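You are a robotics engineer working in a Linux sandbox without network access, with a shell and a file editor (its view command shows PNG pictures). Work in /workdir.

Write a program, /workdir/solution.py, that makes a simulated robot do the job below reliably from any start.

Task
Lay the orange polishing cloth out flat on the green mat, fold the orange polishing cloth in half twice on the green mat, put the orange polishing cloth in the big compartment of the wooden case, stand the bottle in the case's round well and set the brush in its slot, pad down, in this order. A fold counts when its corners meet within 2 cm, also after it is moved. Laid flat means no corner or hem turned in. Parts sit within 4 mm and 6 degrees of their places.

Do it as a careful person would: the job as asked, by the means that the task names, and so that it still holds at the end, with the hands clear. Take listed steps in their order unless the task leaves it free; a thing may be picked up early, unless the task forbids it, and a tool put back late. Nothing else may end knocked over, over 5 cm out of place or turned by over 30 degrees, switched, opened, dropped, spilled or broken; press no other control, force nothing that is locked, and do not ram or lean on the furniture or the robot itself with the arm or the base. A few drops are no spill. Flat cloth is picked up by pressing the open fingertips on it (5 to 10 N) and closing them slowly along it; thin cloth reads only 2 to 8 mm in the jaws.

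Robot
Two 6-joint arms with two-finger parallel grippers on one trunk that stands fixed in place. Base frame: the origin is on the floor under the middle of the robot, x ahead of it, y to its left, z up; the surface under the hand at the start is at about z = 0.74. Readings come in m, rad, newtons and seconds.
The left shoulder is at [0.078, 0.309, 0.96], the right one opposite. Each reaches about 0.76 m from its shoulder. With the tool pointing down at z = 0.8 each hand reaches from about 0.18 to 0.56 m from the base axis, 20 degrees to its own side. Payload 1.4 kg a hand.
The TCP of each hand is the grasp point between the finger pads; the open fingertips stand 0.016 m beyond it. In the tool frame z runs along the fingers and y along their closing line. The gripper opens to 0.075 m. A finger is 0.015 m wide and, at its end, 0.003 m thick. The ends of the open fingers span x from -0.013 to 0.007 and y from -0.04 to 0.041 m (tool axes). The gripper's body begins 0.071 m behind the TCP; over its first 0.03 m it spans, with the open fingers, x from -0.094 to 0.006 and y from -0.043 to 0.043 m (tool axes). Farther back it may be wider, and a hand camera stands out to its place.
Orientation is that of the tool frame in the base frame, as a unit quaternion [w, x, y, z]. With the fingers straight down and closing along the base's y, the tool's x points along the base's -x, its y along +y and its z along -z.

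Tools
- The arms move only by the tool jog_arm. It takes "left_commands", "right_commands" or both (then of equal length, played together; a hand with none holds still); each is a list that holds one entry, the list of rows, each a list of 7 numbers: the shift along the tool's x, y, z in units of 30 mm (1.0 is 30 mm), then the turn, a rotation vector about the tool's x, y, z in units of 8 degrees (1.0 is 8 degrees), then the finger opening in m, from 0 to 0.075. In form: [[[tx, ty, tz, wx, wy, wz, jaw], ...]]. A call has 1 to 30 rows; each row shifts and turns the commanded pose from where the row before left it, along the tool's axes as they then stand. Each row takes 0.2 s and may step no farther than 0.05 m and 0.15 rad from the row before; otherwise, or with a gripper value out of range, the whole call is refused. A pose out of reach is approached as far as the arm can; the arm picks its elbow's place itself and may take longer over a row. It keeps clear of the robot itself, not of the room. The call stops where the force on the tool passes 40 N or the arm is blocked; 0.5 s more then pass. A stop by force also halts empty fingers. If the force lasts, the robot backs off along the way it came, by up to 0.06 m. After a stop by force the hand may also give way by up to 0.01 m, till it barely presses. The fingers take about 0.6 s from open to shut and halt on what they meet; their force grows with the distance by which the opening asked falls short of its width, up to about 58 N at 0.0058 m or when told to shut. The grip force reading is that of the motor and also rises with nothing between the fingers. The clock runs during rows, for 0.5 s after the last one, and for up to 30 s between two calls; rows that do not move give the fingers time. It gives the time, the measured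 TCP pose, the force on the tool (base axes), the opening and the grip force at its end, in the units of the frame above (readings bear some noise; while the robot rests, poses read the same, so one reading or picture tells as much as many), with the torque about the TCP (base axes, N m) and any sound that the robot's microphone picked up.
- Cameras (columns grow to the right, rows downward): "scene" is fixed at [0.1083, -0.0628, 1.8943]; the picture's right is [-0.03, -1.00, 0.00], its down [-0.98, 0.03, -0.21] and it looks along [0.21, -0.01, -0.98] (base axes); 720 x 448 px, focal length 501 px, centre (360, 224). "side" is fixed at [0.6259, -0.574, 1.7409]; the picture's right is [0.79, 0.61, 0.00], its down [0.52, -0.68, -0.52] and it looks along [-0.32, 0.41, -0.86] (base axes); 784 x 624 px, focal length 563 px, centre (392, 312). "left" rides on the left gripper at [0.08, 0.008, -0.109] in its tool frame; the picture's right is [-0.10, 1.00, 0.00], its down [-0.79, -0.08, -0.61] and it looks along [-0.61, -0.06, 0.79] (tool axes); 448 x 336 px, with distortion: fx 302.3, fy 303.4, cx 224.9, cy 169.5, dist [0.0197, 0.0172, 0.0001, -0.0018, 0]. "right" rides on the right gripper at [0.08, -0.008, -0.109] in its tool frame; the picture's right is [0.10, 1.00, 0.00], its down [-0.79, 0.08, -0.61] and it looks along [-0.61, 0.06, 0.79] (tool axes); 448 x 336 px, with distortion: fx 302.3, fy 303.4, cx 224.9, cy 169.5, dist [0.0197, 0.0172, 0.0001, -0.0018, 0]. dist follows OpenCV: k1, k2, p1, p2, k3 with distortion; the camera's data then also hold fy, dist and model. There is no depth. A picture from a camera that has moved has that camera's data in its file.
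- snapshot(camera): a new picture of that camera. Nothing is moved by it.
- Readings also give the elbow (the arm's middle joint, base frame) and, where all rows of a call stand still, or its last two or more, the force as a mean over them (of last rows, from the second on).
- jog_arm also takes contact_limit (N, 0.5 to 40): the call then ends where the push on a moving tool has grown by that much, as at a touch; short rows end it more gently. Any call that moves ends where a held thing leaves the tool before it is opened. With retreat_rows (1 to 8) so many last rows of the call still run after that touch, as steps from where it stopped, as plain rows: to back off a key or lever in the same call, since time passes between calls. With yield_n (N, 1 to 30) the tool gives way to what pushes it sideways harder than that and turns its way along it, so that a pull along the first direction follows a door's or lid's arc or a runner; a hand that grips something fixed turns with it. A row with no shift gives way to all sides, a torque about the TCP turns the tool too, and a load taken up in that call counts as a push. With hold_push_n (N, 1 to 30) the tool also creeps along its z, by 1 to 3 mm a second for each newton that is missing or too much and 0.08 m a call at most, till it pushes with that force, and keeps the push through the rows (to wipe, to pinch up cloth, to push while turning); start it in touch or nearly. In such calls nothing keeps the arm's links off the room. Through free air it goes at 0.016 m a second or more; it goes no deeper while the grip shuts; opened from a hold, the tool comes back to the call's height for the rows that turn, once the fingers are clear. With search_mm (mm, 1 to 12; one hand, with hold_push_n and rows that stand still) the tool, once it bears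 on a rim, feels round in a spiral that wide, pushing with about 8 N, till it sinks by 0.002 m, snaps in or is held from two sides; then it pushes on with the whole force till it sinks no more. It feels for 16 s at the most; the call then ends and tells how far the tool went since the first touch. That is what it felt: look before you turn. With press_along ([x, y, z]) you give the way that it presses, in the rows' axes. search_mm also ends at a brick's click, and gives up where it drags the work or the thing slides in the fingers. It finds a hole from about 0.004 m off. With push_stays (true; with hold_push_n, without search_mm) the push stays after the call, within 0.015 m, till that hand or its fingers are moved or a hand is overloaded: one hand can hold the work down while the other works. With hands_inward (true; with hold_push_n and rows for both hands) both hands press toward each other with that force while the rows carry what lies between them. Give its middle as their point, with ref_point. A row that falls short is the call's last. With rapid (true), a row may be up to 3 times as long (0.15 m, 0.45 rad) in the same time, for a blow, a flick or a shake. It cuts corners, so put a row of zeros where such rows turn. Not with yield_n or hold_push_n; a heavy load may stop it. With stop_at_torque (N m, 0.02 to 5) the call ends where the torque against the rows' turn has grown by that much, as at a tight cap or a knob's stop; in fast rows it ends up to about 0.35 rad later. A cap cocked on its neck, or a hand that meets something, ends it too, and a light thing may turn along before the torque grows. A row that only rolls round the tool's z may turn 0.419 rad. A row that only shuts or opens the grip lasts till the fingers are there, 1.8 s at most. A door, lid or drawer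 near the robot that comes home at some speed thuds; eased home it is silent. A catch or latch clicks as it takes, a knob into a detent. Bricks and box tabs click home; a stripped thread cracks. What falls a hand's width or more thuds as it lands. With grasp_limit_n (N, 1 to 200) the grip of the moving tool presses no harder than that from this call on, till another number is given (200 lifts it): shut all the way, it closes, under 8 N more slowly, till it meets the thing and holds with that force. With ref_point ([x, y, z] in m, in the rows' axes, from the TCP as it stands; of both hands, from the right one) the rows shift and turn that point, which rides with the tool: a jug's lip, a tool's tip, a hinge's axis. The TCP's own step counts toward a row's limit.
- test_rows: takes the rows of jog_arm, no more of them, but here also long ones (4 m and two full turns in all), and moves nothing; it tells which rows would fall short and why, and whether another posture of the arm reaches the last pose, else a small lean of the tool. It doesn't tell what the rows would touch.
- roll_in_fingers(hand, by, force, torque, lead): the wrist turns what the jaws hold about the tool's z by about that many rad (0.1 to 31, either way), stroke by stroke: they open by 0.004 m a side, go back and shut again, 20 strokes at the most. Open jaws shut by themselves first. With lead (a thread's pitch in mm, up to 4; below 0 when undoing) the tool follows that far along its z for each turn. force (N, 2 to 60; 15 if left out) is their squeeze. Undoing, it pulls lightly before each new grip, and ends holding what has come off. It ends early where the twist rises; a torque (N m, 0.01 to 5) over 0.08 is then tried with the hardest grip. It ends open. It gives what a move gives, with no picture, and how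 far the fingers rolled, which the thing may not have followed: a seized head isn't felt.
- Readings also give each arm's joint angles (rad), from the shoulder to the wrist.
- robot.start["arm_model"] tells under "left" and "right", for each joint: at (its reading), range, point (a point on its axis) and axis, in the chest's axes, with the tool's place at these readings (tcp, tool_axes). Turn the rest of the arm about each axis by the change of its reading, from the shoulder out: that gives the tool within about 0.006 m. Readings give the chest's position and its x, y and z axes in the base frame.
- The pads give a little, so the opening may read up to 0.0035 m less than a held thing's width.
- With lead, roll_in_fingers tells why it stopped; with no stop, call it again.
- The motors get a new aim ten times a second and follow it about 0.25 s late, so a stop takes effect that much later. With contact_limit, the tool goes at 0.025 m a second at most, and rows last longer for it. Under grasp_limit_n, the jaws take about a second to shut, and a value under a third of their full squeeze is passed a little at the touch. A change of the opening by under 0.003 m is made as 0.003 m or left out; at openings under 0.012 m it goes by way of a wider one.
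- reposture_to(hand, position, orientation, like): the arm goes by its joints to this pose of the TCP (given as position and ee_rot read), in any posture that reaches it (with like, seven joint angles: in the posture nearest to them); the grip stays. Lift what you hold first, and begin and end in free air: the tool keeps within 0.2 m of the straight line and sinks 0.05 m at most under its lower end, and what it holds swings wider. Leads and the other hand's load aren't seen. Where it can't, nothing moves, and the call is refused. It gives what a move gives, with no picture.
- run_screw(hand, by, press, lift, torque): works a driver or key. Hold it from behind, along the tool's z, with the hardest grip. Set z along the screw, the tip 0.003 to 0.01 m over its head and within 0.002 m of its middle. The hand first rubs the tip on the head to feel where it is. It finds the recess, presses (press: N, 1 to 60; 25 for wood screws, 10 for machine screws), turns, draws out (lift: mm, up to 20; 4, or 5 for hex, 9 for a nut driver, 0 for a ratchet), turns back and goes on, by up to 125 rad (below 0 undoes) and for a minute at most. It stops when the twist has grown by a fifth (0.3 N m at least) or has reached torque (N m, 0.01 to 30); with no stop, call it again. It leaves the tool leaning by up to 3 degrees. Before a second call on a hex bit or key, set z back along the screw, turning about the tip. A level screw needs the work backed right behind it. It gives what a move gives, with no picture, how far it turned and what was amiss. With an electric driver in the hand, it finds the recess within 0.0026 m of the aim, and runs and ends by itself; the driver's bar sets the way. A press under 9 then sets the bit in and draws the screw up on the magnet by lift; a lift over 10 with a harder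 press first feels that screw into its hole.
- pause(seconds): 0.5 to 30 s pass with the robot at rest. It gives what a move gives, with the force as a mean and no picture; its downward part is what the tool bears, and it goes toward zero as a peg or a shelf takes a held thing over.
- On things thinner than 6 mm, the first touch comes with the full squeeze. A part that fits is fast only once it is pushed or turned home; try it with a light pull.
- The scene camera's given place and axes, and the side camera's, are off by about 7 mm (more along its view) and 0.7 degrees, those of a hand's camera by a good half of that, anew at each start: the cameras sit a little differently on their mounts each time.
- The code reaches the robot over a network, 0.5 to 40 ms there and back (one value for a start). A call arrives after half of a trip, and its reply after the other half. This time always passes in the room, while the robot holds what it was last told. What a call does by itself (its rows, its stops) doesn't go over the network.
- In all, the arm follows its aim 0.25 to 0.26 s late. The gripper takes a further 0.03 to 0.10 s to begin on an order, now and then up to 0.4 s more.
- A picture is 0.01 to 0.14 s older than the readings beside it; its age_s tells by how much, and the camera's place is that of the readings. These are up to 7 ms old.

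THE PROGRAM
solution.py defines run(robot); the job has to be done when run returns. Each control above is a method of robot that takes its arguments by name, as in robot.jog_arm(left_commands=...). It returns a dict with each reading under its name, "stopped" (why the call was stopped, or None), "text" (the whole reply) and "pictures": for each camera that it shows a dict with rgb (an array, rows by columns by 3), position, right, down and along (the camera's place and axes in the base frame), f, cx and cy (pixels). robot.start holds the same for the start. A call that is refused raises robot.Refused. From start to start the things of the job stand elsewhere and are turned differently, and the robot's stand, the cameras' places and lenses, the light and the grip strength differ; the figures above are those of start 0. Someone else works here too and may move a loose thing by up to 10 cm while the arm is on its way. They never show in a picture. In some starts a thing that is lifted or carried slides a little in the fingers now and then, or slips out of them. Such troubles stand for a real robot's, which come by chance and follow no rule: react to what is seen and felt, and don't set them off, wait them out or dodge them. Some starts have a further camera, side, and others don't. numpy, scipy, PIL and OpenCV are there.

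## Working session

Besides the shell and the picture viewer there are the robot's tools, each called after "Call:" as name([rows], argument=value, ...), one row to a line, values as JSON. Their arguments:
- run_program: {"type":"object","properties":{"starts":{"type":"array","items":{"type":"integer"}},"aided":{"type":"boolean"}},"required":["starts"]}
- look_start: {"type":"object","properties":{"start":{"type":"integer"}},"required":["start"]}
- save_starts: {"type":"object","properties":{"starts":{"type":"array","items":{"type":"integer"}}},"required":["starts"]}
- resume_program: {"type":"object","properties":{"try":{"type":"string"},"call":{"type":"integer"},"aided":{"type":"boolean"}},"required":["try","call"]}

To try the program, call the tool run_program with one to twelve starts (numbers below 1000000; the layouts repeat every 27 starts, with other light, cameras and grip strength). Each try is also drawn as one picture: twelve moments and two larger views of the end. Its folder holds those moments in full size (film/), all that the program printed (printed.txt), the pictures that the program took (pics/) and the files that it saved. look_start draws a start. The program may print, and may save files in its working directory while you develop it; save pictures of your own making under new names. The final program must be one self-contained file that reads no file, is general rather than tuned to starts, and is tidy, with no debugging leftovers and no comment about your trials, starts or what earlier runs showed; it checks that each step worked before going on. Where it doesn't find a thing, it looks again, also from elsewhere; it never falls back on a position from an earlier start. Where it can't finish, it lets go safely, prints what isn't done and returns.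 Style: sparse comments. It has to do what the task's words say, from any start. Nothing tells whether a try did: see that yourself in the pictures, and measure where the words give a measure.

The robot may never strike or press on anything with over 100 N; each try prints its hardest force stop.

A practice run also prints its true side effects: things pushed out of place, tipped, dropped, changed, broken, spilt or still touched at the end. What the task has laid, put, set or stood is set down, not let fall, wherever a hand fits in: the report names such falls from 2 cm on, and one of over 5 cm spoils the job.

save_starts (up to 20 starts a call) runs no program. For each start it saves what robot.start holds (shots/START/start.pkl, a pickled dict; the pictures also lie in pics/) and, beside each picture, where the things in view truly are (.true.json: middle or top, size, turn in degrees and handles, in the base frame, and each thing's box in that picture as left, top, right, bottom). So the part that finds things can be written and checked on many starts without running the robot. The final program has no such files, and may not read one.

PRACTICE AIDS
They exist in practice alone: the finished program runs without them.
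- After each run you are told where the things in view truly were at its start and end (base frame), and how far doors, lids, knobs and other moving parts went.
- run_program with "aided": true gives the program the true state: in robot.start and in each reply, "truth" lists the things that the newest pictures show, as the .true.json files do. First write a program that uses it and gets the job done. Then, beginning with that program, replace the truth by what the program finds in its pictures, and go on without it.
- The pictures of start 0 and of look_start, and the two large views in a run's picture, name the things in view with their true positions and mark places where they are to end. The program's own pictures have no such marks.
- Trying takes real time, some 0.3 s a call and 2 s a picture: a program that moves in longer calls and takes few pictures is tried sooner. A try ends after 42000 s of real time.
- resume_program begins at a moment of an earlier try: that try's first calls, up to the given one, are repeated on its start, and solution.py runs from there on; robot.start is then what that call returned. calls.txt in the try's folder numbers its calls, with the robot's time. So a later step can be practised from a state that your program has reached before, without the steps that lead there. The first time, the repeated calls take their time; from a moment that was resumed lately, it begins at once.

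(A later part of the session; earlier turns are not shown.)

View /workdir/view/t.png

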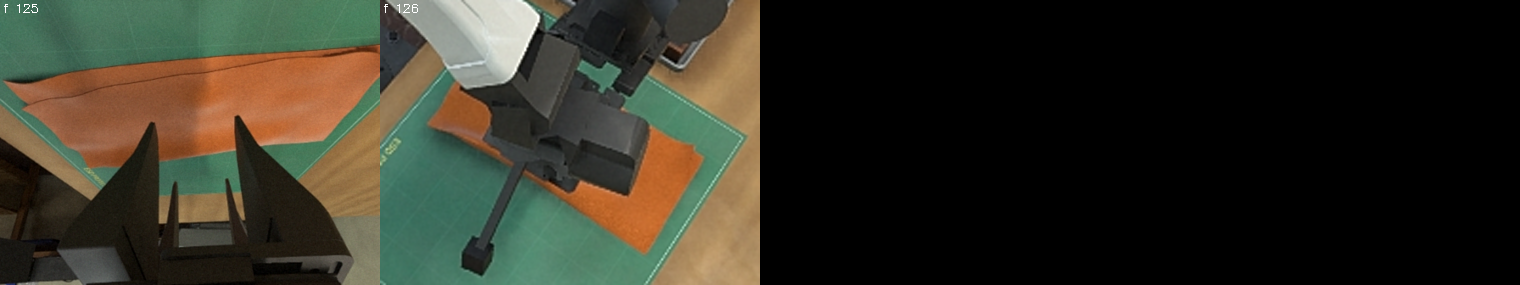

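```bash
cd /workdir && ls src tools && wc -l src/*.py | tail -60 && cat src/exp43.py
```

```text
src:
a_core.py
b_hands.py
c_see.py
d_spread.py
dev.py
e_fold.py
exp1.py
exp10.py
exp11.py
exp12.py
exp13.py
exp14.py
exp15.py
exp16.py
exp17.py
exp18.py
exp19.py
exp2.py
exp20.py
exp21.py
exp22.py
exp23.py
exp24.py
exp25.py
exp26.py
exp27.py
exp28.py
exp29.py
exp3.py
exp30.py
exp31.py
exp32.py
exp33.py
exp34.py
exp35.py
exp36.py
exp37.py
exp38.py
exp4.py
exp40.py
exp41.py
exp42.py
exp43.py
exp5.py
exp6.py
exp7.py
exp8.py
exp9.py
exp_cal.py
f_things.py
g_stow.py
k.py
kin0.py
old_fold.py
x_util.py

tools:
both.sh
build.py
calfit.py
calfit2.py
calfit3.py
calfit4.py
caseortho.py
cl.py
coarse.py
col.py
colfit.py
crop.py
drawshape.py
dry.py
fittest.py
kp.py
off.py
ortho.py
over.py
overview.py
poses.py
raw.py
seq.py
shapefit.py
side.py
t1.py
t2.py
t3.py
t4.py
t5.py
tile.py
tips.py
tips2.py
zoom.py
   593 src/a_core.py
   186 src/b_hands.py
   125 src/c_see.py
   246 src/d_spread.py
    91 src/dev.py
   225 src/e_fold.py
    47 src/exp1.py
    36 src/exp10.py
    16 src/exp11.py
    21 src/exp12.py
    22 src/exp13.py
     4 src/exp14.py
    15 src/exp15.py
    21 src/exp16.py
    29 src/exp17.py
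    18 src/exp18.py
     5 src/exp19.py
    19 src/exp2.py
    19 src/exp20.py
    30 src/exp21.py
    27 src/exp22.py
    21 src/exp23.py
    21 src/exp24.py
    40 src/exp25.py
    46 src/exp26.py
    66 src/exp27.py
    49 src/exp28.py
    28 src/exp29.py
    60 src/exp3.py
    33 src/exp30.py
    57 src/exp31.py
    51 src/exp32.py
    11 src/exp33.py
    23 src/exp34.py
    34 src/exp35.py
    27 src/exp36.py
    47 src/exp37.py
    72 src/exp38.py
    37 src/exp4.py
    16 src/exp40.py
    18 src/exp41.py
    30 src/exp42.py
    30 src/exp43.py
    25 src/exp5.py
    36 src/exp6.py
    28 src/exp7.py
     5 src/exp8.py
    50 src/exp9.py
    49 src/exp_cal.py
   191 src/f_things.py
   237 src/g_stow.py
    31 src/k.py
    45 src/kin0.py
   167 src/old_fold.py
    54 src/x_util.py
  3530 total
INSET = 0.004
def main(robot):
    global LIMIT
    LIMIT = 3000
    rig = begin(robot)
    rig.park()
    shape = survey(rig)
    left, right, mat = rig.left, rig.right, rig.mat
    centre, yaw, _ = shape.misfit(STRIP)
    ahead, across = way(yaw), way(yaw + np.pi / 2)
    crease = centre - across * (SIDE / 4 - 0.008)
    spot = centre + SIDE / 4 * across
    def look(s): shot(rig, left, 'f'); shot(rig, 'side', 'f'); say(rig, s); print('    apart', mm(apart({a: a.aim for a in rig.arms})))
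    most = lambda xy, h, top: next((t for t in np.arange(top, 0.3, -0.02) if clear(rig, tipped(xy, h, tool(yaw - np.pi / 2, t)))), 0.3)
    t = most(spot, 0, 0.6); print('tilt', t)
    RL, RR = tool(yaw - np.pi / 2, t), tool(yaw + np.pi / 2, 0.6)
    rig.swing({right: tipped(crease + 0.005 * across, 0.04, RR), left: tipped(spot - 0.005 * across, 0.04, RL)}, jaw=GAP)
    look('hover')
    def edge(arm, xy, h):
        close = Shape([rig.look(arm)], Grid(xy, 0.06, 0.0005), height=h)
        d = close.ring[close.sure] - xy
        return xy + across * np.median((d @ across)[np.abs(d @ ahead) < 0.03])
    e, c = edge(left, spot, 0.001), edge(right, crease, 0.004)
    print('   edge', mm((e - spot) @ across), 'crease', mm((c - crease) @ across), 'width', mm(norm(e - c)))
    spot, crease = e - INSET * across, c + 0.007 * across
    pinch(rig, {right: (crease, RR), left: (spot, RL)}, GAP, 7.0, rows=8)
    look('pinched')
    for h in (0.04, 0.08, 0.13):
        rig.move({right: tipped(crease, h, RR), left: tipped(spot, h, RL)}, speed=0.08, rest=1)
        look('lifted')
```

```bash
cd /workdir && cat src/a_core.py src/b_hands.py
```

```text
"""Spread, fold and pack the polishing cloth, then stow the bottle and the brush."""
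import re
from itertools import chain, product

import cv2
import numpy as np
from scipy import ndimage as ndi
from scipy.spatial import ConvexHull
from scipy.spatial.transform import Rotation

TABLE = 0.74
MAT_HALF = np.array([0.15, 0.18])
OPEN = 0.075
TIP = 0.016
UP = np.array([0.0, 0.0, 1.0])
DOWN = np.diag([-1.0, 1.0, -1.0])


class Failed(Exception):
    pass


class Setback(Failed):
    """A step went wrong in a way that another try may mend."""


def must(done, what="a move was cut short"):
    if not done:
        raise Setback(what)


# ---------------------------------------------------------------- geometry

def rot(v):
    return cv2.Rodrigues(np.array(v, float))[0]


def rotvec(R):
    return Rotation.from_matrix(R).as_rotvec()


def norm(v):
    return float(np.linalg.norm(v))


def unit(v):
    v = np.asarray(v, float)
    return v / (np.linalg.norm(v, axis=-1, keepdims=True) + 1e-12)


def heading(v):
    return float(np.arctan2(v[1], v[0]))


def way(angle):
    return np.array([np.cos(angle), np.sin(angle)])


def wrap(angle, period=2 * np.pi):
    return (angle + period / 2) % period - period / 2


def at(xy, height=0.0):
    return np.array([xy[0], xy[1], TABLE + height])


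def tool(yaw, tilt=0.0, lean=0.0):
    """Fingers down, closing across `yaw`; tilt swings them towards `yaw`, lean to its left."""
    return rot([0, 0, yaw]) @ rot([lean, 0, 0]) @ rot([0, -tilt, 0]) @ DOWN


def blend(a, b, t):
    return a[0] + (b[0] - a[0]) * t, a[1] @ rot(rotvec(a[1].T @ b[1]) * t)


class View:
    """A picture with the pose of its camera."""

    def __init__(self, pic):
        self.rgb = np.asarray(pic["rgb"])
        self.pos = np.array(pic["position"], float)
        axes = np.array([pic["right"], pic["down"], pic["along"]], float).T
        self.R = Rotation.from_matrix(axes).as_matrix()
        self.K = np.array([[pic["f"], 0, pic["cx"] - 0.5],
                           [0, pic.get("fy", pic["f"]), pic["cy"] - 0.5], [0, 0, 1]], float)
        self.dist = np.array(pic.get("dist", np.zeros(5)), float)
        self.hidden = np.zeros(self.rgb.shape[:2], np.uint8)

    def hide(self, points):
        hull = cv2.convexHull(np.round(self.project(points)).astype(np.int32))
        cv2.fillConvexPoly(self.hidden, hull, 1)
        cv2.polylines(self.hidden, [hull], True, 1, 4)

    def tones(self, pixels):
        tones = chroma(self.rgb, 0.6 * pixels) * np.float32([2, 1.5, 1])
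        return np.where(self.hidden[..., None], np.nan, tones)

    def rays(self, uv):
        uv = np.asarray(uv, float).reshape(-1, 1, 2)
        flat = cv2.undistortPoints(uv, self.K, self.dist).reshape(-1, 2)
        return unit(np.c_[flat, np.ones(len(flat))])

    def hit(self, uv, height=0.0):
        d = self.rays(uv) @ self.R.T
        return self.pos + d * ((TABLE + height - self.pos[2]) / np.minimum(d[:, 2], -1e-3))[:, None]

    def project(self, points):
        c = (np.asarray(points, float) - self.pos) @ self.R
        z = np.maximum(c[..., 2], 1e-3)
        x, y = np.clip(c[..., 0] / z, -3, 3), np.clip(c[..., 1] / z, -3, 3)
        k1, k2, p1, p2, k3 = self.dist
        r2 = np.minimum(x * x + y * y, 1.5)
        gain = 1 + r2 * (k1 + r2 * (k2 + r2 * k3))
        u = x * gain + 2 * p1 * x * y + p2 * (r2 + 2 * x * x)
        v = y * gain + p1 * (r2 + 2 * y * y) + 2 * p2 * x * y
        uv = np.stack([u * self.K[0, 0] + self.K[0, 2], v * self.K[1, 1] + self.K[1, 2]], -1)
        uv[c[..., 2] < 1e-3] = -1e4
        return uv

    def sample(self, image, points, fill=0.0):
        """Values of `image` where these 3-D points (a 2-D array of them) appear."""
        uv = self.project(points).astype(np.float32)
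        return cv2.remap(image.astype(np.float32), uv[..., 0], uv[..., 1], cv2.INTER_LINEAR,
                         borderValue=(fill,) * 4)


class Grid:
    """A square raster on the table: rows run along x, columns along y."""

    def __init__(self, centre, half, step):
        self.step = step
        self.origin = np.array(centre[:2], float) - half
        n = int(round(2 * half / step)) + 1
        self.xy = self.origin + np.stack(np.mgrid[:n, :n], -1) * step

    def points(self, height=0.0):
        return np.dstack([self.xy, np.full(self.xy.shape[:2], TABLE + height)])

    def cell(self, xy):
        return (np.asarray(xy, float)[..., :2] - self.origin) / self.step

    def value(self, image, xy):
        c = self.cell(xy)
        flat = ndi.map_coordinates(image.astype(np.float32), c.reshape(-1, 2).T, order=1)
        return flat.reshape(c.shape[:-1])


# ---------------------------------------------------------------- arms

REST = np.array([0, 0, np.pi / 2, np.pi / 2, np.pi / 2, 0])
LOW = np.array([-2.58, -1.53, 0.50, -1.535, 0.035, -2.059])
HIGH = np.array([2.58, 2.05, 3.05, 1.535, 3.106, 2.059])
WRIST = np.array([-0.044, 0, -0.1663])
FINGERTIPS = np.array([[0.0056, -0.0396, TIP], [0.0056, 0.0396, TIP]])
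FINGER = [np.array([(x, y, z) for z, low, high, thick in part for x in (low, high) for y in (0, thick)]) for part in (
    ((TIP, -0.013, 0.007, 0.004), (-0.005, -0.02, 0.008, 0.008)),
    ((-0.005, -0.02, 0.008, 0.008), (-0.07, -0.04, 0.02, 0.03)))]
SAG = np.radians([0, 0.033, 0.06, 0.22, 0.2, 0])
STIFFNESS = np.array([80, 80, 80, 10, 10, 10])
PLAY = np.radians([0, 0, 0, 0.08, 0.14, 0])
# base shift and tilt, six joint zeros, camera shift and turn
PRIOR = np.array([0.014, 0.012, 0.003, 0.004, 0.014, 0.012, 0.008, 0.01, 0.035, 0.025, 0.06,
                  0.006, 0.004, 0.007, 0.007, 0.005, 0.005])


class Arm:
    """Kinematics of one arm, as read from the motors and as calibrated against the mat."""

    def __init__(self, side, start):
        self.side = side
        self.sign = s = 1 if side == "left" else -1
        self.base = np.array([0.06, 0.3 * s])
        self.pivots = np.array([[0.06, 0, 0.9191], [0.08, 0, 0.96], [0.08, 0, 1.224], [0.325, 0, 1.284],
                                [0.3645, 0, 1.21], [0.325, 0, 1.1747]]) + [0, 0.3 * s, 0]
        self.axes = np.array([[0, 0, -s], [0, 1, 0], [0, 1, 0], [0, 1, 0], [s, 0, 0], [0, 0, s]], float)
        self.rest_tcp = np.array([0.281, 0.3 * s, 1.0437])
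        self.lens = np.array([0.0802, 0.0078, -0.1102] if s > 0 else [0.0792, -0.0067, -0.1089])
        self.lens_axes = rot(np.radians([-28.45, -31.36, 91.71] if s > 0 else [-30.55, -27.72, 81.04]))
        self.error = np.zeros(len(PRIOR))
        self.jaw = OPEN
        self.holding = 0.0
        self.body = 0.0
        self.read(start)
        self.command = self.reading

    def read(self, reply):
        w, x, y, z = reply[self.side + "_ee_rot"]
        self.reading = (np.array(reply[self.side + "_position"], float),
                        Rotation.from_quat([x, y, z, w]).as_matrix())
        self.q = np.array(reply[self.side + "_joint angles"], float)[[0, 1, 3, 4, 5, 6]]
        self.width = reply[self.side + "_grip_width"]
        self.grip = reply[self.side + "_grasp_force"]
        self.force = np.array(reply.get(self.side + "_mean force", reply[self.side + "_wrist_force"]), float)

    def chain(self, q, R=np.eye(3), t=np.zeros(3)):
        pivots, axes = np.zeros((6, 3)), np.zeros((6, 3))
        for i, (o, a) in enumerate(zip(self.pivots, self.axes)):
            pivots[i], axes[i] = R @ o + t, R @ a
            turn = rot(a * (q[i] - REST[i]))
            R, t = R @ turn, t + R @ (o - turn @ o)
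        return (R @ self.rest_tcp + t, R @ DOWN), pivots, axes

    def joints(self, pose):
        """Joint angles for a pose, and how far (rad) they stay inside their ranges."""
        p, R = pose
        w = p + R @ WRIST - [*self.base, 0.96]
        yaw = np.arctan2(w[1], w[0])
        M = rot([0, 0, -yaw]) @ R @ DOWN
        pitch, swing = np.arctan2(M[0, 2], M[2, 2]), np.arcsin(np.clip(-M[1, 2], -1, 1))
        roll = np.arctan2(M[1, 0], M[1, 1])
        r, z = np.hypot(w[0], w[1]) - 0.02 + 0.074 * np.sin(pitch), w[2] + 0.074 * np.cos(pitch)
        upper, fore = 0.264, np.hypot(0.245, 0.06)
        c = (r * r + z * z - upper ** 2 - fore ** 2) / (2 * upper * fore)
        bend = np.arccos(np.clip(c, -1, 1))
        shoulder = np.arctan2(r, z) - np.arctan2(fore * np.sin(bend), upper + fore * np.cos(bend))
        elbow = bend - np.arctan2(0.245, 0.06)
        s = self.sign
        q = np.array([-s * yaw, shoulder, elbow, pitch - shoulder - elbow, s * swing, s * roll]) + REST
        return q, min(((q - LOW) * [1, 1, 0.4, 1, 1, 1]).min(), (HIGH - q).min()) - 10 * max(c - 1, 0)

    def true_chain(self, q):
        (p, R), o, a = self.chain(q)
        wrist = p + R @ WRIST
        masses = np.array([1.2, 1.0, 0.45, 0.4, 0.35, 0.75])
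        centres = np.array([(o[1] + o[2]) / 2, (o[2] + o[3]) / 2, o[3], (o[3] + wrist) / 2, wrist,
                            p + R @ [-0.035, 0, -0.09]])
        load = np.zeros(6)
        for i, first in ((1, 0), (2, 1), (3, 3), (4, 4)):
            arm = masses[first:] @ (centres[first:] - o[i])
            load[i] = 9.81 * (a[i, 1] * arm[0] - a[i, 0] * arm[1])
        e = self.error
        tilt = rot([e[3], e[4], 0])
        q = q + e[5:11] + SAG * load + PLAY * np.tanh(load / 0.1)
        return self.chain(q, tilt, e[:3] + self.pivots[0] - tilt @ self.pivots[0])

    def true(self, pose):
        """Where the tool really is when the motors read `pose`."""
        q = self.joints(pose)[0]
        (p0, R0), (p1, R1) = self.chain(q)[0], self.true_chain(q)[0]
        return p1 + pose[0] - p0, R1 @ rot(rotvec(R0.T @ pose[1]))

    def nominal(self, pose):
        guess = pose
        for _ in range(3):
            p, R = self.true(guess)
            guess = guess[0] + pose[0] - p, rot(rotvec(pose[1] @ R.T @ guess[1]))
        return guess

    def margin(self, pose):
        rough = self.joints(pose)[1]
        return self.joints(self.nominal(pose))[1] if -0.3 < rough < 0.35 else rough

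    @property
    def pose(self):
        return self.true(self.reading)

    @property
    def aim(self):
        return self.true(self.command)

    def pressing(self, pose, newtons, point=(0, 0, TIP)):
        """The command under which this point of the tool at `pose` bears straight down with this force."""
        q = self.joints(self.nominal(pose))[0]
        (p, R), o, a = self.chain(q)
        return self.chain(q - newtons * np.cross(a, p + R @ point - o)[:, 2] / STIFFNESS)[0]

    def bearing(self, xy):
        return heading(np.asarray(xy)[:2] - self.base)

    def camera(self, pose):
        e = self.error
        return pose[0] + pose[1] @ (self.lens + e[11:14]), pose[1] @ self.lens_axes @ rot(e[14:])

    def place(self, view):
        """Gives a hand picture the true pose of its camera."""
        if not hasattr(view, "reading"):
            R = view.R @ self.lens_axes.T
            view.reading = (view.pos - R @ self.lens, R)
        view.tool = self.true(view.reading)
        view.pos, view.R = self.camera(view.tool)
        return view

    def calibrate(self, views, mat):
        edges = [(v, v.rays(uv)) for v in views for uv in [mat_edge(v)] if len(uv) > 10]
        tips = find_fingertips(views)
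        if len(edges) < 4:
            return False
        loose = np.linalg.inv(np.diag(np.repeat([0.0004, 0.0012], 3) ** 2))
        for k in range(12):
            H, g = np.diag(1 / PRIOR ** 2), -self.error / PRIOR ** 2
            misses = []
            for view, rays in edges:
                self.place(view)
                r, J = mat.misfit(view.pos, view.R, rays)
                misses.append(np.abs(r))
                _, o, a = self.true_chain(self.joints(view.reading)[0])
                o, a = np.vstack([o[0], o[0], o]), np.vstack([np.eye(3)[:2], a])
                T = np.zeros((6, len(PRIOR)))
                T[:3, :3], T[:3, 3:11], T[3:, 3:11] = np.eye(3), np.cross(a, view.pos - o).T, a.T
                T[:3, 11:14], T[3:, 14:] = view.tool[1], view.R
                Jw = J / (1.44 * (1 + (r / max(1.0, 30 * 0.5 ** k)) ** 2))[:, None]
                keep = T.T @ loose @ np.linalg.inv(loose + J.T @ Jw)
                H += keep @ J.T @ Jw @ T
                g -= keep @ Jw.T @ r
            for tip, ray in zip(FINGERTIPS, tips):
                axes = self.lens_axes @ rot(self.error[14:])
                c = axes.T @ (tip - self.lens - self.error[11:14])
                P = np.array([[1, 0, -c[0] / c[2]], [0, 1, -c[1] / c[2]]]) / c[2] / 0.0018
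                J = np.zeros((2, len(PRIOR)))
                J[:, 11:14], J[:, 14:] = -P @ axes.T, P @ np.cross(np.eye(3), c)
                r = (c[:2] / c[2] - ray[:2] / ray[2]) / 0.0018
                w = 1 / (1 + (norm(r) / max(4.0, 100 * 0.5 ** k)) ** 2)
                H += w * J.T @ J
                g -= w * J.T @ r
            self.error = self.error + np.linalg.solve(H, g)
        for view in views:
            self.place(view)
        self.fit = np.median(np.concatenate(misses))
        return self.fit < 0.8


def find_fingertips(views):
    light = np.median([v.rgb.astype(np.float32).sum(2) for v in views], 0)
    found = []
    for left in (90, 250):
        patch = light[85:190, left:left + 110]
        dark = cv2.resize(patch, None, fx=4, fy=4) < np.percentile(patch, [3, 60]).mean()
        v, u = np.nonzero(largest(dark))
        top = v < v.min() + 6
        found.append([(u[top].mean() + 0.5) / 4 - 0.5 + left, v.min() / 4 + 84.5])
    return views[0].rays(found)


def largest(mask):
    labels, count = ndi.label(mask)
    return labels == np.argmax(np.bincount(labels[mask])) if count else mask


# ---------------------------------------------------------------- the mat

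def greenness(rgb, blur=0.8):
    im = cv2.GaussianBlur(rgb.astype(np.float32), (0, 0), blur)
    light = im.sum(2) + 10
    green = (im[..., 1] - im[..., 0]) / light
    return green, light, (green > 0.03) & (im[..., 1] > im[..., 2]) & (light > 120)


def chroma(rgb, blur=0.7):
    """Redness, yellowness and brightness, all as logarithms."""
    log = np.log(cv2.GaussianBlur(rgb.astype(np.float32), (0, 0), blur) + 4)
    return np.dstack([log[..., 0] - log[..., 1], log[..., 1] - log[..., 2], log[..., 0]])


def mat_edge(view):
    """Sub-pixel points where the mat meets the bare table."""
    green, light, mask = greenness(view.rgb)
    mask = cv2.morphologyEx(mask.astype(np.uint8), cv2.MORPH_OPEN, np.ones((3, 3), np.uint8))
    steps = np.arange(-5, 5.01, 0.5)
    found = [np.zeros((0, 2))]
    for c in cv2.findContours(mask, cv2.RETR_EXTERNAL, cv2.CHAIN_APPROX_NONE)[0]:
        if cv2.contourArea(c) < 300:
            continue
        c = c[:, 0].astype(float)
        t = unit(np.roll(c, -4, 0) - np.roll(c, 4, 0))
        out = np.c_[-t[:, 1], t[:, 0]]
        P = c[:, None] + out[:, None] * steps[:, None]
        G, L = (ndi.map_coordinates(a, [P[..., 1], P[..., 0]], order=1) for a in (green, light))
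        good = (G[:, 0] > 0.05) & (G[:, -1] < -0.04) & (G[:, -1] > -0.19) & (L.min(1) > 0.65 * L[:, 0])
        D = G * L
        f = (D - D[:, -1:]) / (D[:, :1] - D[:, -1:] + 1e-6)
< truncated lines 371-474 >
...([*np.where(np.abs(row) < 1e-6, 0, row).tolist(), float(arm.jaw)])
                    arm.command = p, R
                reached.append(done)
                done += parts == 1
            reply = self.robot.jog_arm(**{arm.side + "_commands": [rows[arm]] for arm in plan}, **options)
            self.text = reply["text"]  # DEV
            short = bool(reply["stopped"]) or "out of reach" in reply["text"]
            for arm in self.arms:
                arm.read(reply)
                if arm in plan and short:
                    arm.command = arm.reading
            for arm in self.arms:
                if arm.holding and arm.width < arm.holding:
                    arm.holding = 0.0
                    raise Setback("the %s hand lost its hold" % arm.side)
            if short:
                row = re.search(r"row (\d+)", str(reply["stopped"]))
                resumed += 1
                if "left the tool" not in str(reply["stopped"]) or resumed > 3:
                    return False
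                done = reached[min(int(row.group(1)) if row else 1, len(reached)) - 1]
            steps = steps[done:]
        return True

    def move(self, goals, speed=0.2, jaw=None, rest=0, **options):
        """Takes each arm through its list of true poses, all in step, on straight lines."""
        goals = {arm: [poses] if isinstance(poses, tuple) else poses for arm, poses in goals.items()}
        plan = {arm: [] for arm in goals}
        last = {arm: arm.aim for arm in goals}
        for i in range(max(len(poses) for poses in goals.values())):
            ends = {arm: poses[min(i, len(poses) - 1)] for arm, poses in goals.items()}
            count = max(max(norm(ends[a][0] - last[a][0]) / (0.2 * min(speed, 0.21)),
                            norm(rotvec(last[a][1].T @ ends[a][1])) / min(0.125, speed)) for a in goals)
            count = max(1, int(np.ceil(count)))
            for arm in goals:
                width = arm.jaw if jaw is None else jaw
                plan[arm] += [(arm.nominal(blend(last[arm], ends[arm], (k + 1) / count)), width)
                              for k in range(count)]
            last = ends
        for steps in plan.values():
            steps += steps[-1:] * rest
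        return self.send(plan, **options)

    def swing(self, goals, jaw=None, rest=1):
        """Like move, but through free air by the joints, so that no pose on the way is out of reach."""
        spans = {arm: (arm.joints(arm.command)[0], arm.joints(arm.nominal(pose))[0]) for arm, pose in goals.items()}
        count = 1
        for arm, (q0, q1) in spans.items():
            poses = [arm.chain(q0 + (q1 - q0) * t)[0] for t in np.linspace(0, 1, 9)]
            for (p0, R0), (p1, R1) in zip(poses, poses[1:]):
                count = max(count, int(np.ceil(8 * max(norm(p1 - p0) / 0.045, norm(rotvec(R0.T @ R1)) / 0.14))))
        plan = {}
        for arm, (q0, q1) in spans.items():
            q1 = np.clip(q1, LOW + 0.02, HIGH - 0.02)
            plan[arm] = [(arm.chain(q0 + (q1 - q0) * min(k + 1, count) / count)[0], arm.jaw if jaw is None else jaw)
                         for k in range(count + rest)]
        return self.send(plan)

    def grip(self, arms, jaw, rows=1, **options):
        return self.send({arm: [(arm.command, arm.jaw + (jaw - arm.jaw) * (k + 1) / rows) for k in range(rows)]
                          for arm in arms}, **options)

    def look(self, camera):
        name = camera.side if isinstance(camera, Arm) else camera
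        view = View(self.robot.snapshot(camera=name)["pictures"][name])
        view.wood = self.wood.get(name)
        if isinstance(camera, Arm):
            camera.place(view)
            view.hidden[262:, 70:] = 1
            for side, part in product((1, -1), FINGER):
                view.hide(view.tool[0] + ((part + [0, camera.width / 2, 0]) * [1, side, 1]) @ view.tool[1].T)
        elif self.fixed[name] is not None:
            view.pos, view.R = self.fixed[name]
        return view

    def overview(self):
        return [self.look(name) for name in self.fixed]

    def home(self, arm):
        return np.array([0.27, 0.42 * arm.sign, 0.98]), tool(0.45 * arm.sign, 0.1)

    def park(self, *arms):
        self.swing({arm: self.home(arm) for arm in arms or self.arms})

    def survey_poses(self, arm, count):
        """Well spread poses from which the hand camera sees the edges of the mat."""
        options = []
        for yaw, tilt, lean, far in product(np.linspace(-1.2, 1.2, 9), np.linspace(-0.4, 0.5, 6),
                                            (-0.35, 0, 0.35), (0.33, 0.40, 0.47)):
            R = tool(arm.bearing(self.mat.centre) + yaw, tilt, lean)
            sight = R @ unit([-0.4, 0, 0.9])
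            p = at(self.mat.centre) - far * sight - R @ arm.lens
            q, margin = arm.joints((p, R))
            if margin > 0.1 and sight[2] < -0.6 and p[2] > 0.9 and p[0] > 0.24 and p[1] * arm.sign > -0.14:
                options.append((q * [2, 1.5, 1.5, 1, 1.5, 0.7], (p, R)))
        chosen = [min(options, key=lambda o: o[0][5])]
        while len(chosen) < count:
            chosen.append(max(options, key=lambda o: min(norm(o[0] - c[0]) for c in chosen)))
        return [pose for _, pose in sorted(chosen, key=lambda o: o[0][5])]

    def calibrate(self):
        self.park()
        views = self.overview()
        self.mat = find_mat(views)
        for name, view in zip(self.fixed, views):
            self.mat.align(view)
            self.fixed[name] = view.pos, view.R
            self.wood[name] = self.mat.table_colour([view])
        for arm in self.arms:
            views = []
            for count in (8, 13):
                for pose in self.survey_poses(arm, count):
                    self.swing({arm: pose})
                    views.append(self.look(arm))
                if arm.calibrate(views, self.mat):
                    break
            else:
                raise Failed("the %s hand's camera does not agree with the mat" % arm.side)
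            self.wood[arm.side] = self.mat.table_colour(views)
            self.park(arm)


# ---------------------------------------------------------------- fingertips on the table

POINT = np.array([0.005, 0, TIP])
HULL = np.array([[0.115, 0.03, -0.085], [0.115, -0.03, -0.085], [-0.094, 0.043, -0.071],
                 [-0.094, -0.043, -0.071], [0.006, 0.043, -0.071], [0.006, -0.043, -0.071]])
BALLS = np.array([[-0.01, 0, -0.035, 0.028], [-0.045, 0, -0.1, 0.055], [-0.045, 0, -0.165, 0.067],
                  [-0.05, 0, -0.23, 0.065], [0.085, 0, -0.11, 0.035]])
ROLL = 1.8
GAP = 0.046


def tipped(xy, height, R):
    """The pose that puts the fingertips at this place."""
    return at(xy, height) - R @ POINT, R


def tip(arm):
    p, R = arm.pose
    return p + R @ POINT - at([0, 0])


def facing(R):
    """The yaw of an orientation, whatever its lean."""
    axis = np.cross(R[:, 2], -UP)
    upright = rot(unit(axis) * np.arctan2(norm(axis), -R[2, 2])) @ R
    return heading(-upright[:, 0])


def clear(rig, pose):
    """Whether the gripper's body and camera keep off the table, the things on it and the trunk."""
    p, R = pose
    hull = p + HULL @ R.T - at([0, 0])
    floor = np.zeros(len(hull))
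    for centre, half, top in rig.obstacles:
        floor = np.where((np.abs(hull[:, :2] - centre) < half + 0.02).all(1), np.maximum(floor, top), floor)
    wrist = p + R @ WRIST
    return (hull[:, 2] - floor).min() > 0.008 and (wrist[0] > 0.22 or wrist[2] > 1.03)


def apart(poses):
    """The gap between the two hands."""
    sets = []
    for arm, (p, R) in poses.items():
        pivots = arm.chain(arm.joints((p, R))[0])[1]
        sets.append((np.vstack([p + BALLS[:, :3] @ R.T, pivots[3], (pivots[2] + pivots[3]) / 2]),
                     np.r_[BALLS[:, 3], 0.053, 0.045]))
    (a, ra), (b, rb) = sets
    return (np.linalg.norm(a[:, None] - b, axis=2) - ra[:, None] - rb).min()


def rollable(arm, xy, yaw):
    return arm.bearing(xy) + np.clip(wrap(yaw - arm.bearing(xy)), -ROLL, ROLL)


def reach(rig, arm, xy, height, yaw, least=0.0, skew=0.0):
    """Fingertips at this place, leaning by `least` or as much more as is needed; `skew` keeps the wrist to its side."""
    out = arm.bearing(xy) - arm.sign * skew
    axis = np.array([np.sin(out), -np.cos(out), 0])
    upright, best = tool(rollable(arm, xy, yaw)), None
    for tilt in np.r_[np.arange(least, 1.45, 0.04), np.arange(least - 0.04, -0.6, -0.04)]:
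        pose = tipped(xy, height, rot(tilt * axis) @ upright)
        margin = arm.margin(pose) if clear(rig, pose) else -9
        if margin > 0.12:
            return pose
        if best is None or margin > best[0]:
            best = margin, pose
    return best[1]


def carry(rig, paths, speed=0.2, least=0.3, skew=0.0, **options):
    """Takes fingertips through waypoints (x, y, height, yaw); `least` and `skew` hold for both hands, or come in pairs."""
    least, skew = (dict(zip(rig.arms, np.broadcast_to(value, 2))) for value in (least, skew))
    last = {arm: np.r_[arm.aim[0] + arm.aim[1] @ POINT - at([0, 0]), facing(arm.aim[1])] for arm in paths}
    tilt = {arm: np.arccos(min(1, -arm.aim[1][2, 2])) for arm in paths}
    goals = {arm: [] for arm in paths}
    for i in range(max(len(path) for path in paths.values())):
        ends = {arm: np.array(path[min(i, len(path) - 1)], float) for arm, path in paths.items()}
        for arm in paths:
            for w in (last[arm], ends[arm]):
                w[3] = rollable(arm, w, w[3])
        count = max(max(norm(ends[a][:3] - last[a][:3]) / (0.2 * speed), abs(ends[a][3] - last[a][3]) / 0.11)
                    for a in paths)
        count = max(1, int(np.ceil(count)))
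        for arm, k in product(paths, range(count)):
            w = last[arm] + (ends[arm] - last[arm]) * (k + 1) / count
            tilt[arm] += np.clip(least[arm] - tilt[arm], -0.07, 0.07)
            goals[arm].append(reach(rig, arm, w[:2], w[2], w[3], tilt[arm], skew[arm]))
        last = ends
    return rig.move(goals, speed=0.21, **options)


def pinch_tool(rig, arm, xy, ridge, slack=0.7, least=0.0, beside=None, flips=(0, np.pi)):
    """An orientation that sets both fingertips down, about `ridge` running between them, or None."""
    out, other = arm.bearing(xy), rig.other(arm)
    options = product(flips, np.linspace(-slack, slack, 2 * int(slack / 0.1) + 1), np.arange(least, 0.66, 0.05))
    options = sorted(options, key=lambda o: 2 * abs(o[1]) + 1.2 * o[2] + 0.3 * abs(wrap(ridge + o[0] + o[1] - out)))
    for margin, (flip, turn, tilt) in product((0.1, 0.04), options):
        yaw = ridge + flip + turn
        if abs(wrap(yaw - out)) < ROLL + 0.15 * (len(flips) == 1):
            R = tool(yaw, tilt * np.sign(np.cos(yaw - out)))
            low = tipped(xy, 0, R)
            if (arm.margin(low) > margin and arm.margin(tipped(xy, 0.03, R)) > margin - 0.02 and clear(rig, low)
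                    and apart({arm: low, other: beside or other.aim}) > 0.015):
                return R
    return None


def hover(rig, places, gap, height=0.07):
    """Holds each hand over its place so that its camera has the place in sight."""
    poses = {}
    for arm, (xy, R) in places.items():
        sight = R @ unit([-0.36, 0, 1])
        p = at(xy) - R @ arm.lens
        poses[arm] = p + sight * (TABLE + height - (p + R @ POINT)[2]) / sight[2], R
        if arm.margin(poses[arm]) < 0.02 or not clear(rig, poses[arm]):
            poses[arm] = reach(rig, arm, xy, height, facing(R), np.arccos(min(1, -R[2, 2])))
    return rig.swing(poses, jaw=gap)


def pinch(rig, places, gap=GAP, push=6.0, floor=0.0, rows=4):
    """Each arm presses its open fingertips on the cloth at its (xy, orientation) and shuts them."""
    down = {arm: [tipped(xy, floor + h, R) for h in (0.03, 0.008)] for arm, (xy, R) in places.items()}
    if not rig.move(down, speed=0.12, jaw=gap):
        return False
    offs = [[mm(tip(a) - [*xy, 0]) for a, (xy, R) in places.items()]]  # DEV
    rig.send({arm: [(arm.pressing(tipped(xy, floor, R), f), gap) for f in np.linspace(0, push, 4)]
              for arm, (xy, R) in places.items()})
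    offs += [[mm(tip(a) - [*xy, 0]) for a, (xy, R) in places.items()]]  # DEV
    rig.grip(list(places), 0, rows)
    if rows > 6: print('   offs', str(offs + [[mm(tip(a) - [*xy, 0]) for a, (xy, R) in places.items()]]).replace(' ', ''), [mm(xy - rig.mat.centre) for xy, R in places.values()])  # DEV
    rig.move({arm: tipped(xy, floor + 0.015, R) for arm, (xy, R) in places.items()}, speed=0.1)
    return all([clasps(arm) for arm in places])


def clasps(arm):
    """Whether there is cloth in the shut jaws; if so, each move from now on watches that it stays."""
    arm.holding = 0.0007 if arm.width > 0.0007 else 0.0
    return bool(arm.holding)


def unclasp(rig, arms, gap):
    for arm in arms:
        arm.holding = 0.0
    rig.grip(arms, gap, 2)


def back_off(rig, arms):
    """Draws each hand back along its fingers and up."""
    poses = {arm: arm.aim for arm in arms if tip(arm)[2] < 0.13}
    if poses:
        rig.swing({arm: (p - 0.04 * R[:, 2] + UP * max(0.01, 0.06 - tip(arm)[2]), R) for arm, (p, R) in poses.items()})


def let_go(rig, arms, gap=0.025):
    unclasp(rig, arms, gap)
    back_off(rig, arms)


def iron(rig, places, gap=GAP + 0.004, shift=(0, 0), push=2.5):
    """Undoes a pinch: the fingertips bear lightly on the cloth and spread it as they open."""
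    rig.move({arm: tipped(xy, 0.006, R) for arm, (xy, R) in places.items()}, speed=0.1)
    for arm in places:
        arm.holding = 0.0
    rig.send({arm: [(arm.pressing(tipped(xy + t * np.array(shift), 0, R), push), t * gap)
                    for t in (0, 0, 0.25, 0.5, 0.75, 1, 1)] for arm, (xy, R) in places.items()})
    rig.move({arm: [tipped(xy + shift, h, R) for h in (0.01, 0.04)] for arm, (xy, R) in places.items()}, speed=0.12)


def stroke(rig, strokes):
    """Each arm sets its shut fingertips on the cloth and drags it along its (from, to, force)."""
    tools = {}
    for arm, (start, end, _) in strokes.items():
        far = max(start, end, key=lambda xy: norm(xy - arm.base))
        yaw = arm.bearing(far) - 1.5 * arm.sign * (norm(far - arm.base) > 0.57)
        tools[arm] = reach(rig, arm, far, 0.01, yaw, 0.3)[1]
    rig.swing({arm: reach(rig, arm, strokes[arm][0], 0.06, facing(R), np.arccos(-R[2, 2]))
               for arm, R in tools.items()}, jaw=0)
    rig.move({arm: [tipped(strokes[arm][0], h, R) for h in (0.03, 0.006)] for arm, R in tools.items()}, speed=0.12)
    count = 1 + int(max(norm(end - start) for start, end, _ in strokes.values()) / 0.01)
    shares = np.r_[0, 0, np.arange(1, count + 1) / count, 1]
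    rig.send({arm: [(arm.pressing(tipped(start + (end - start) * t, 0, tools[arm]), push), 0) for t in shares]
              for arm, (start, end, push) in strokes.items()})
    rig.move({arm: [tipped(strokes[arm][1], h, R) for h in (0.01, 0.03)] for arm, R in tools.items()}, speed=0.12)
    rig.park()
```

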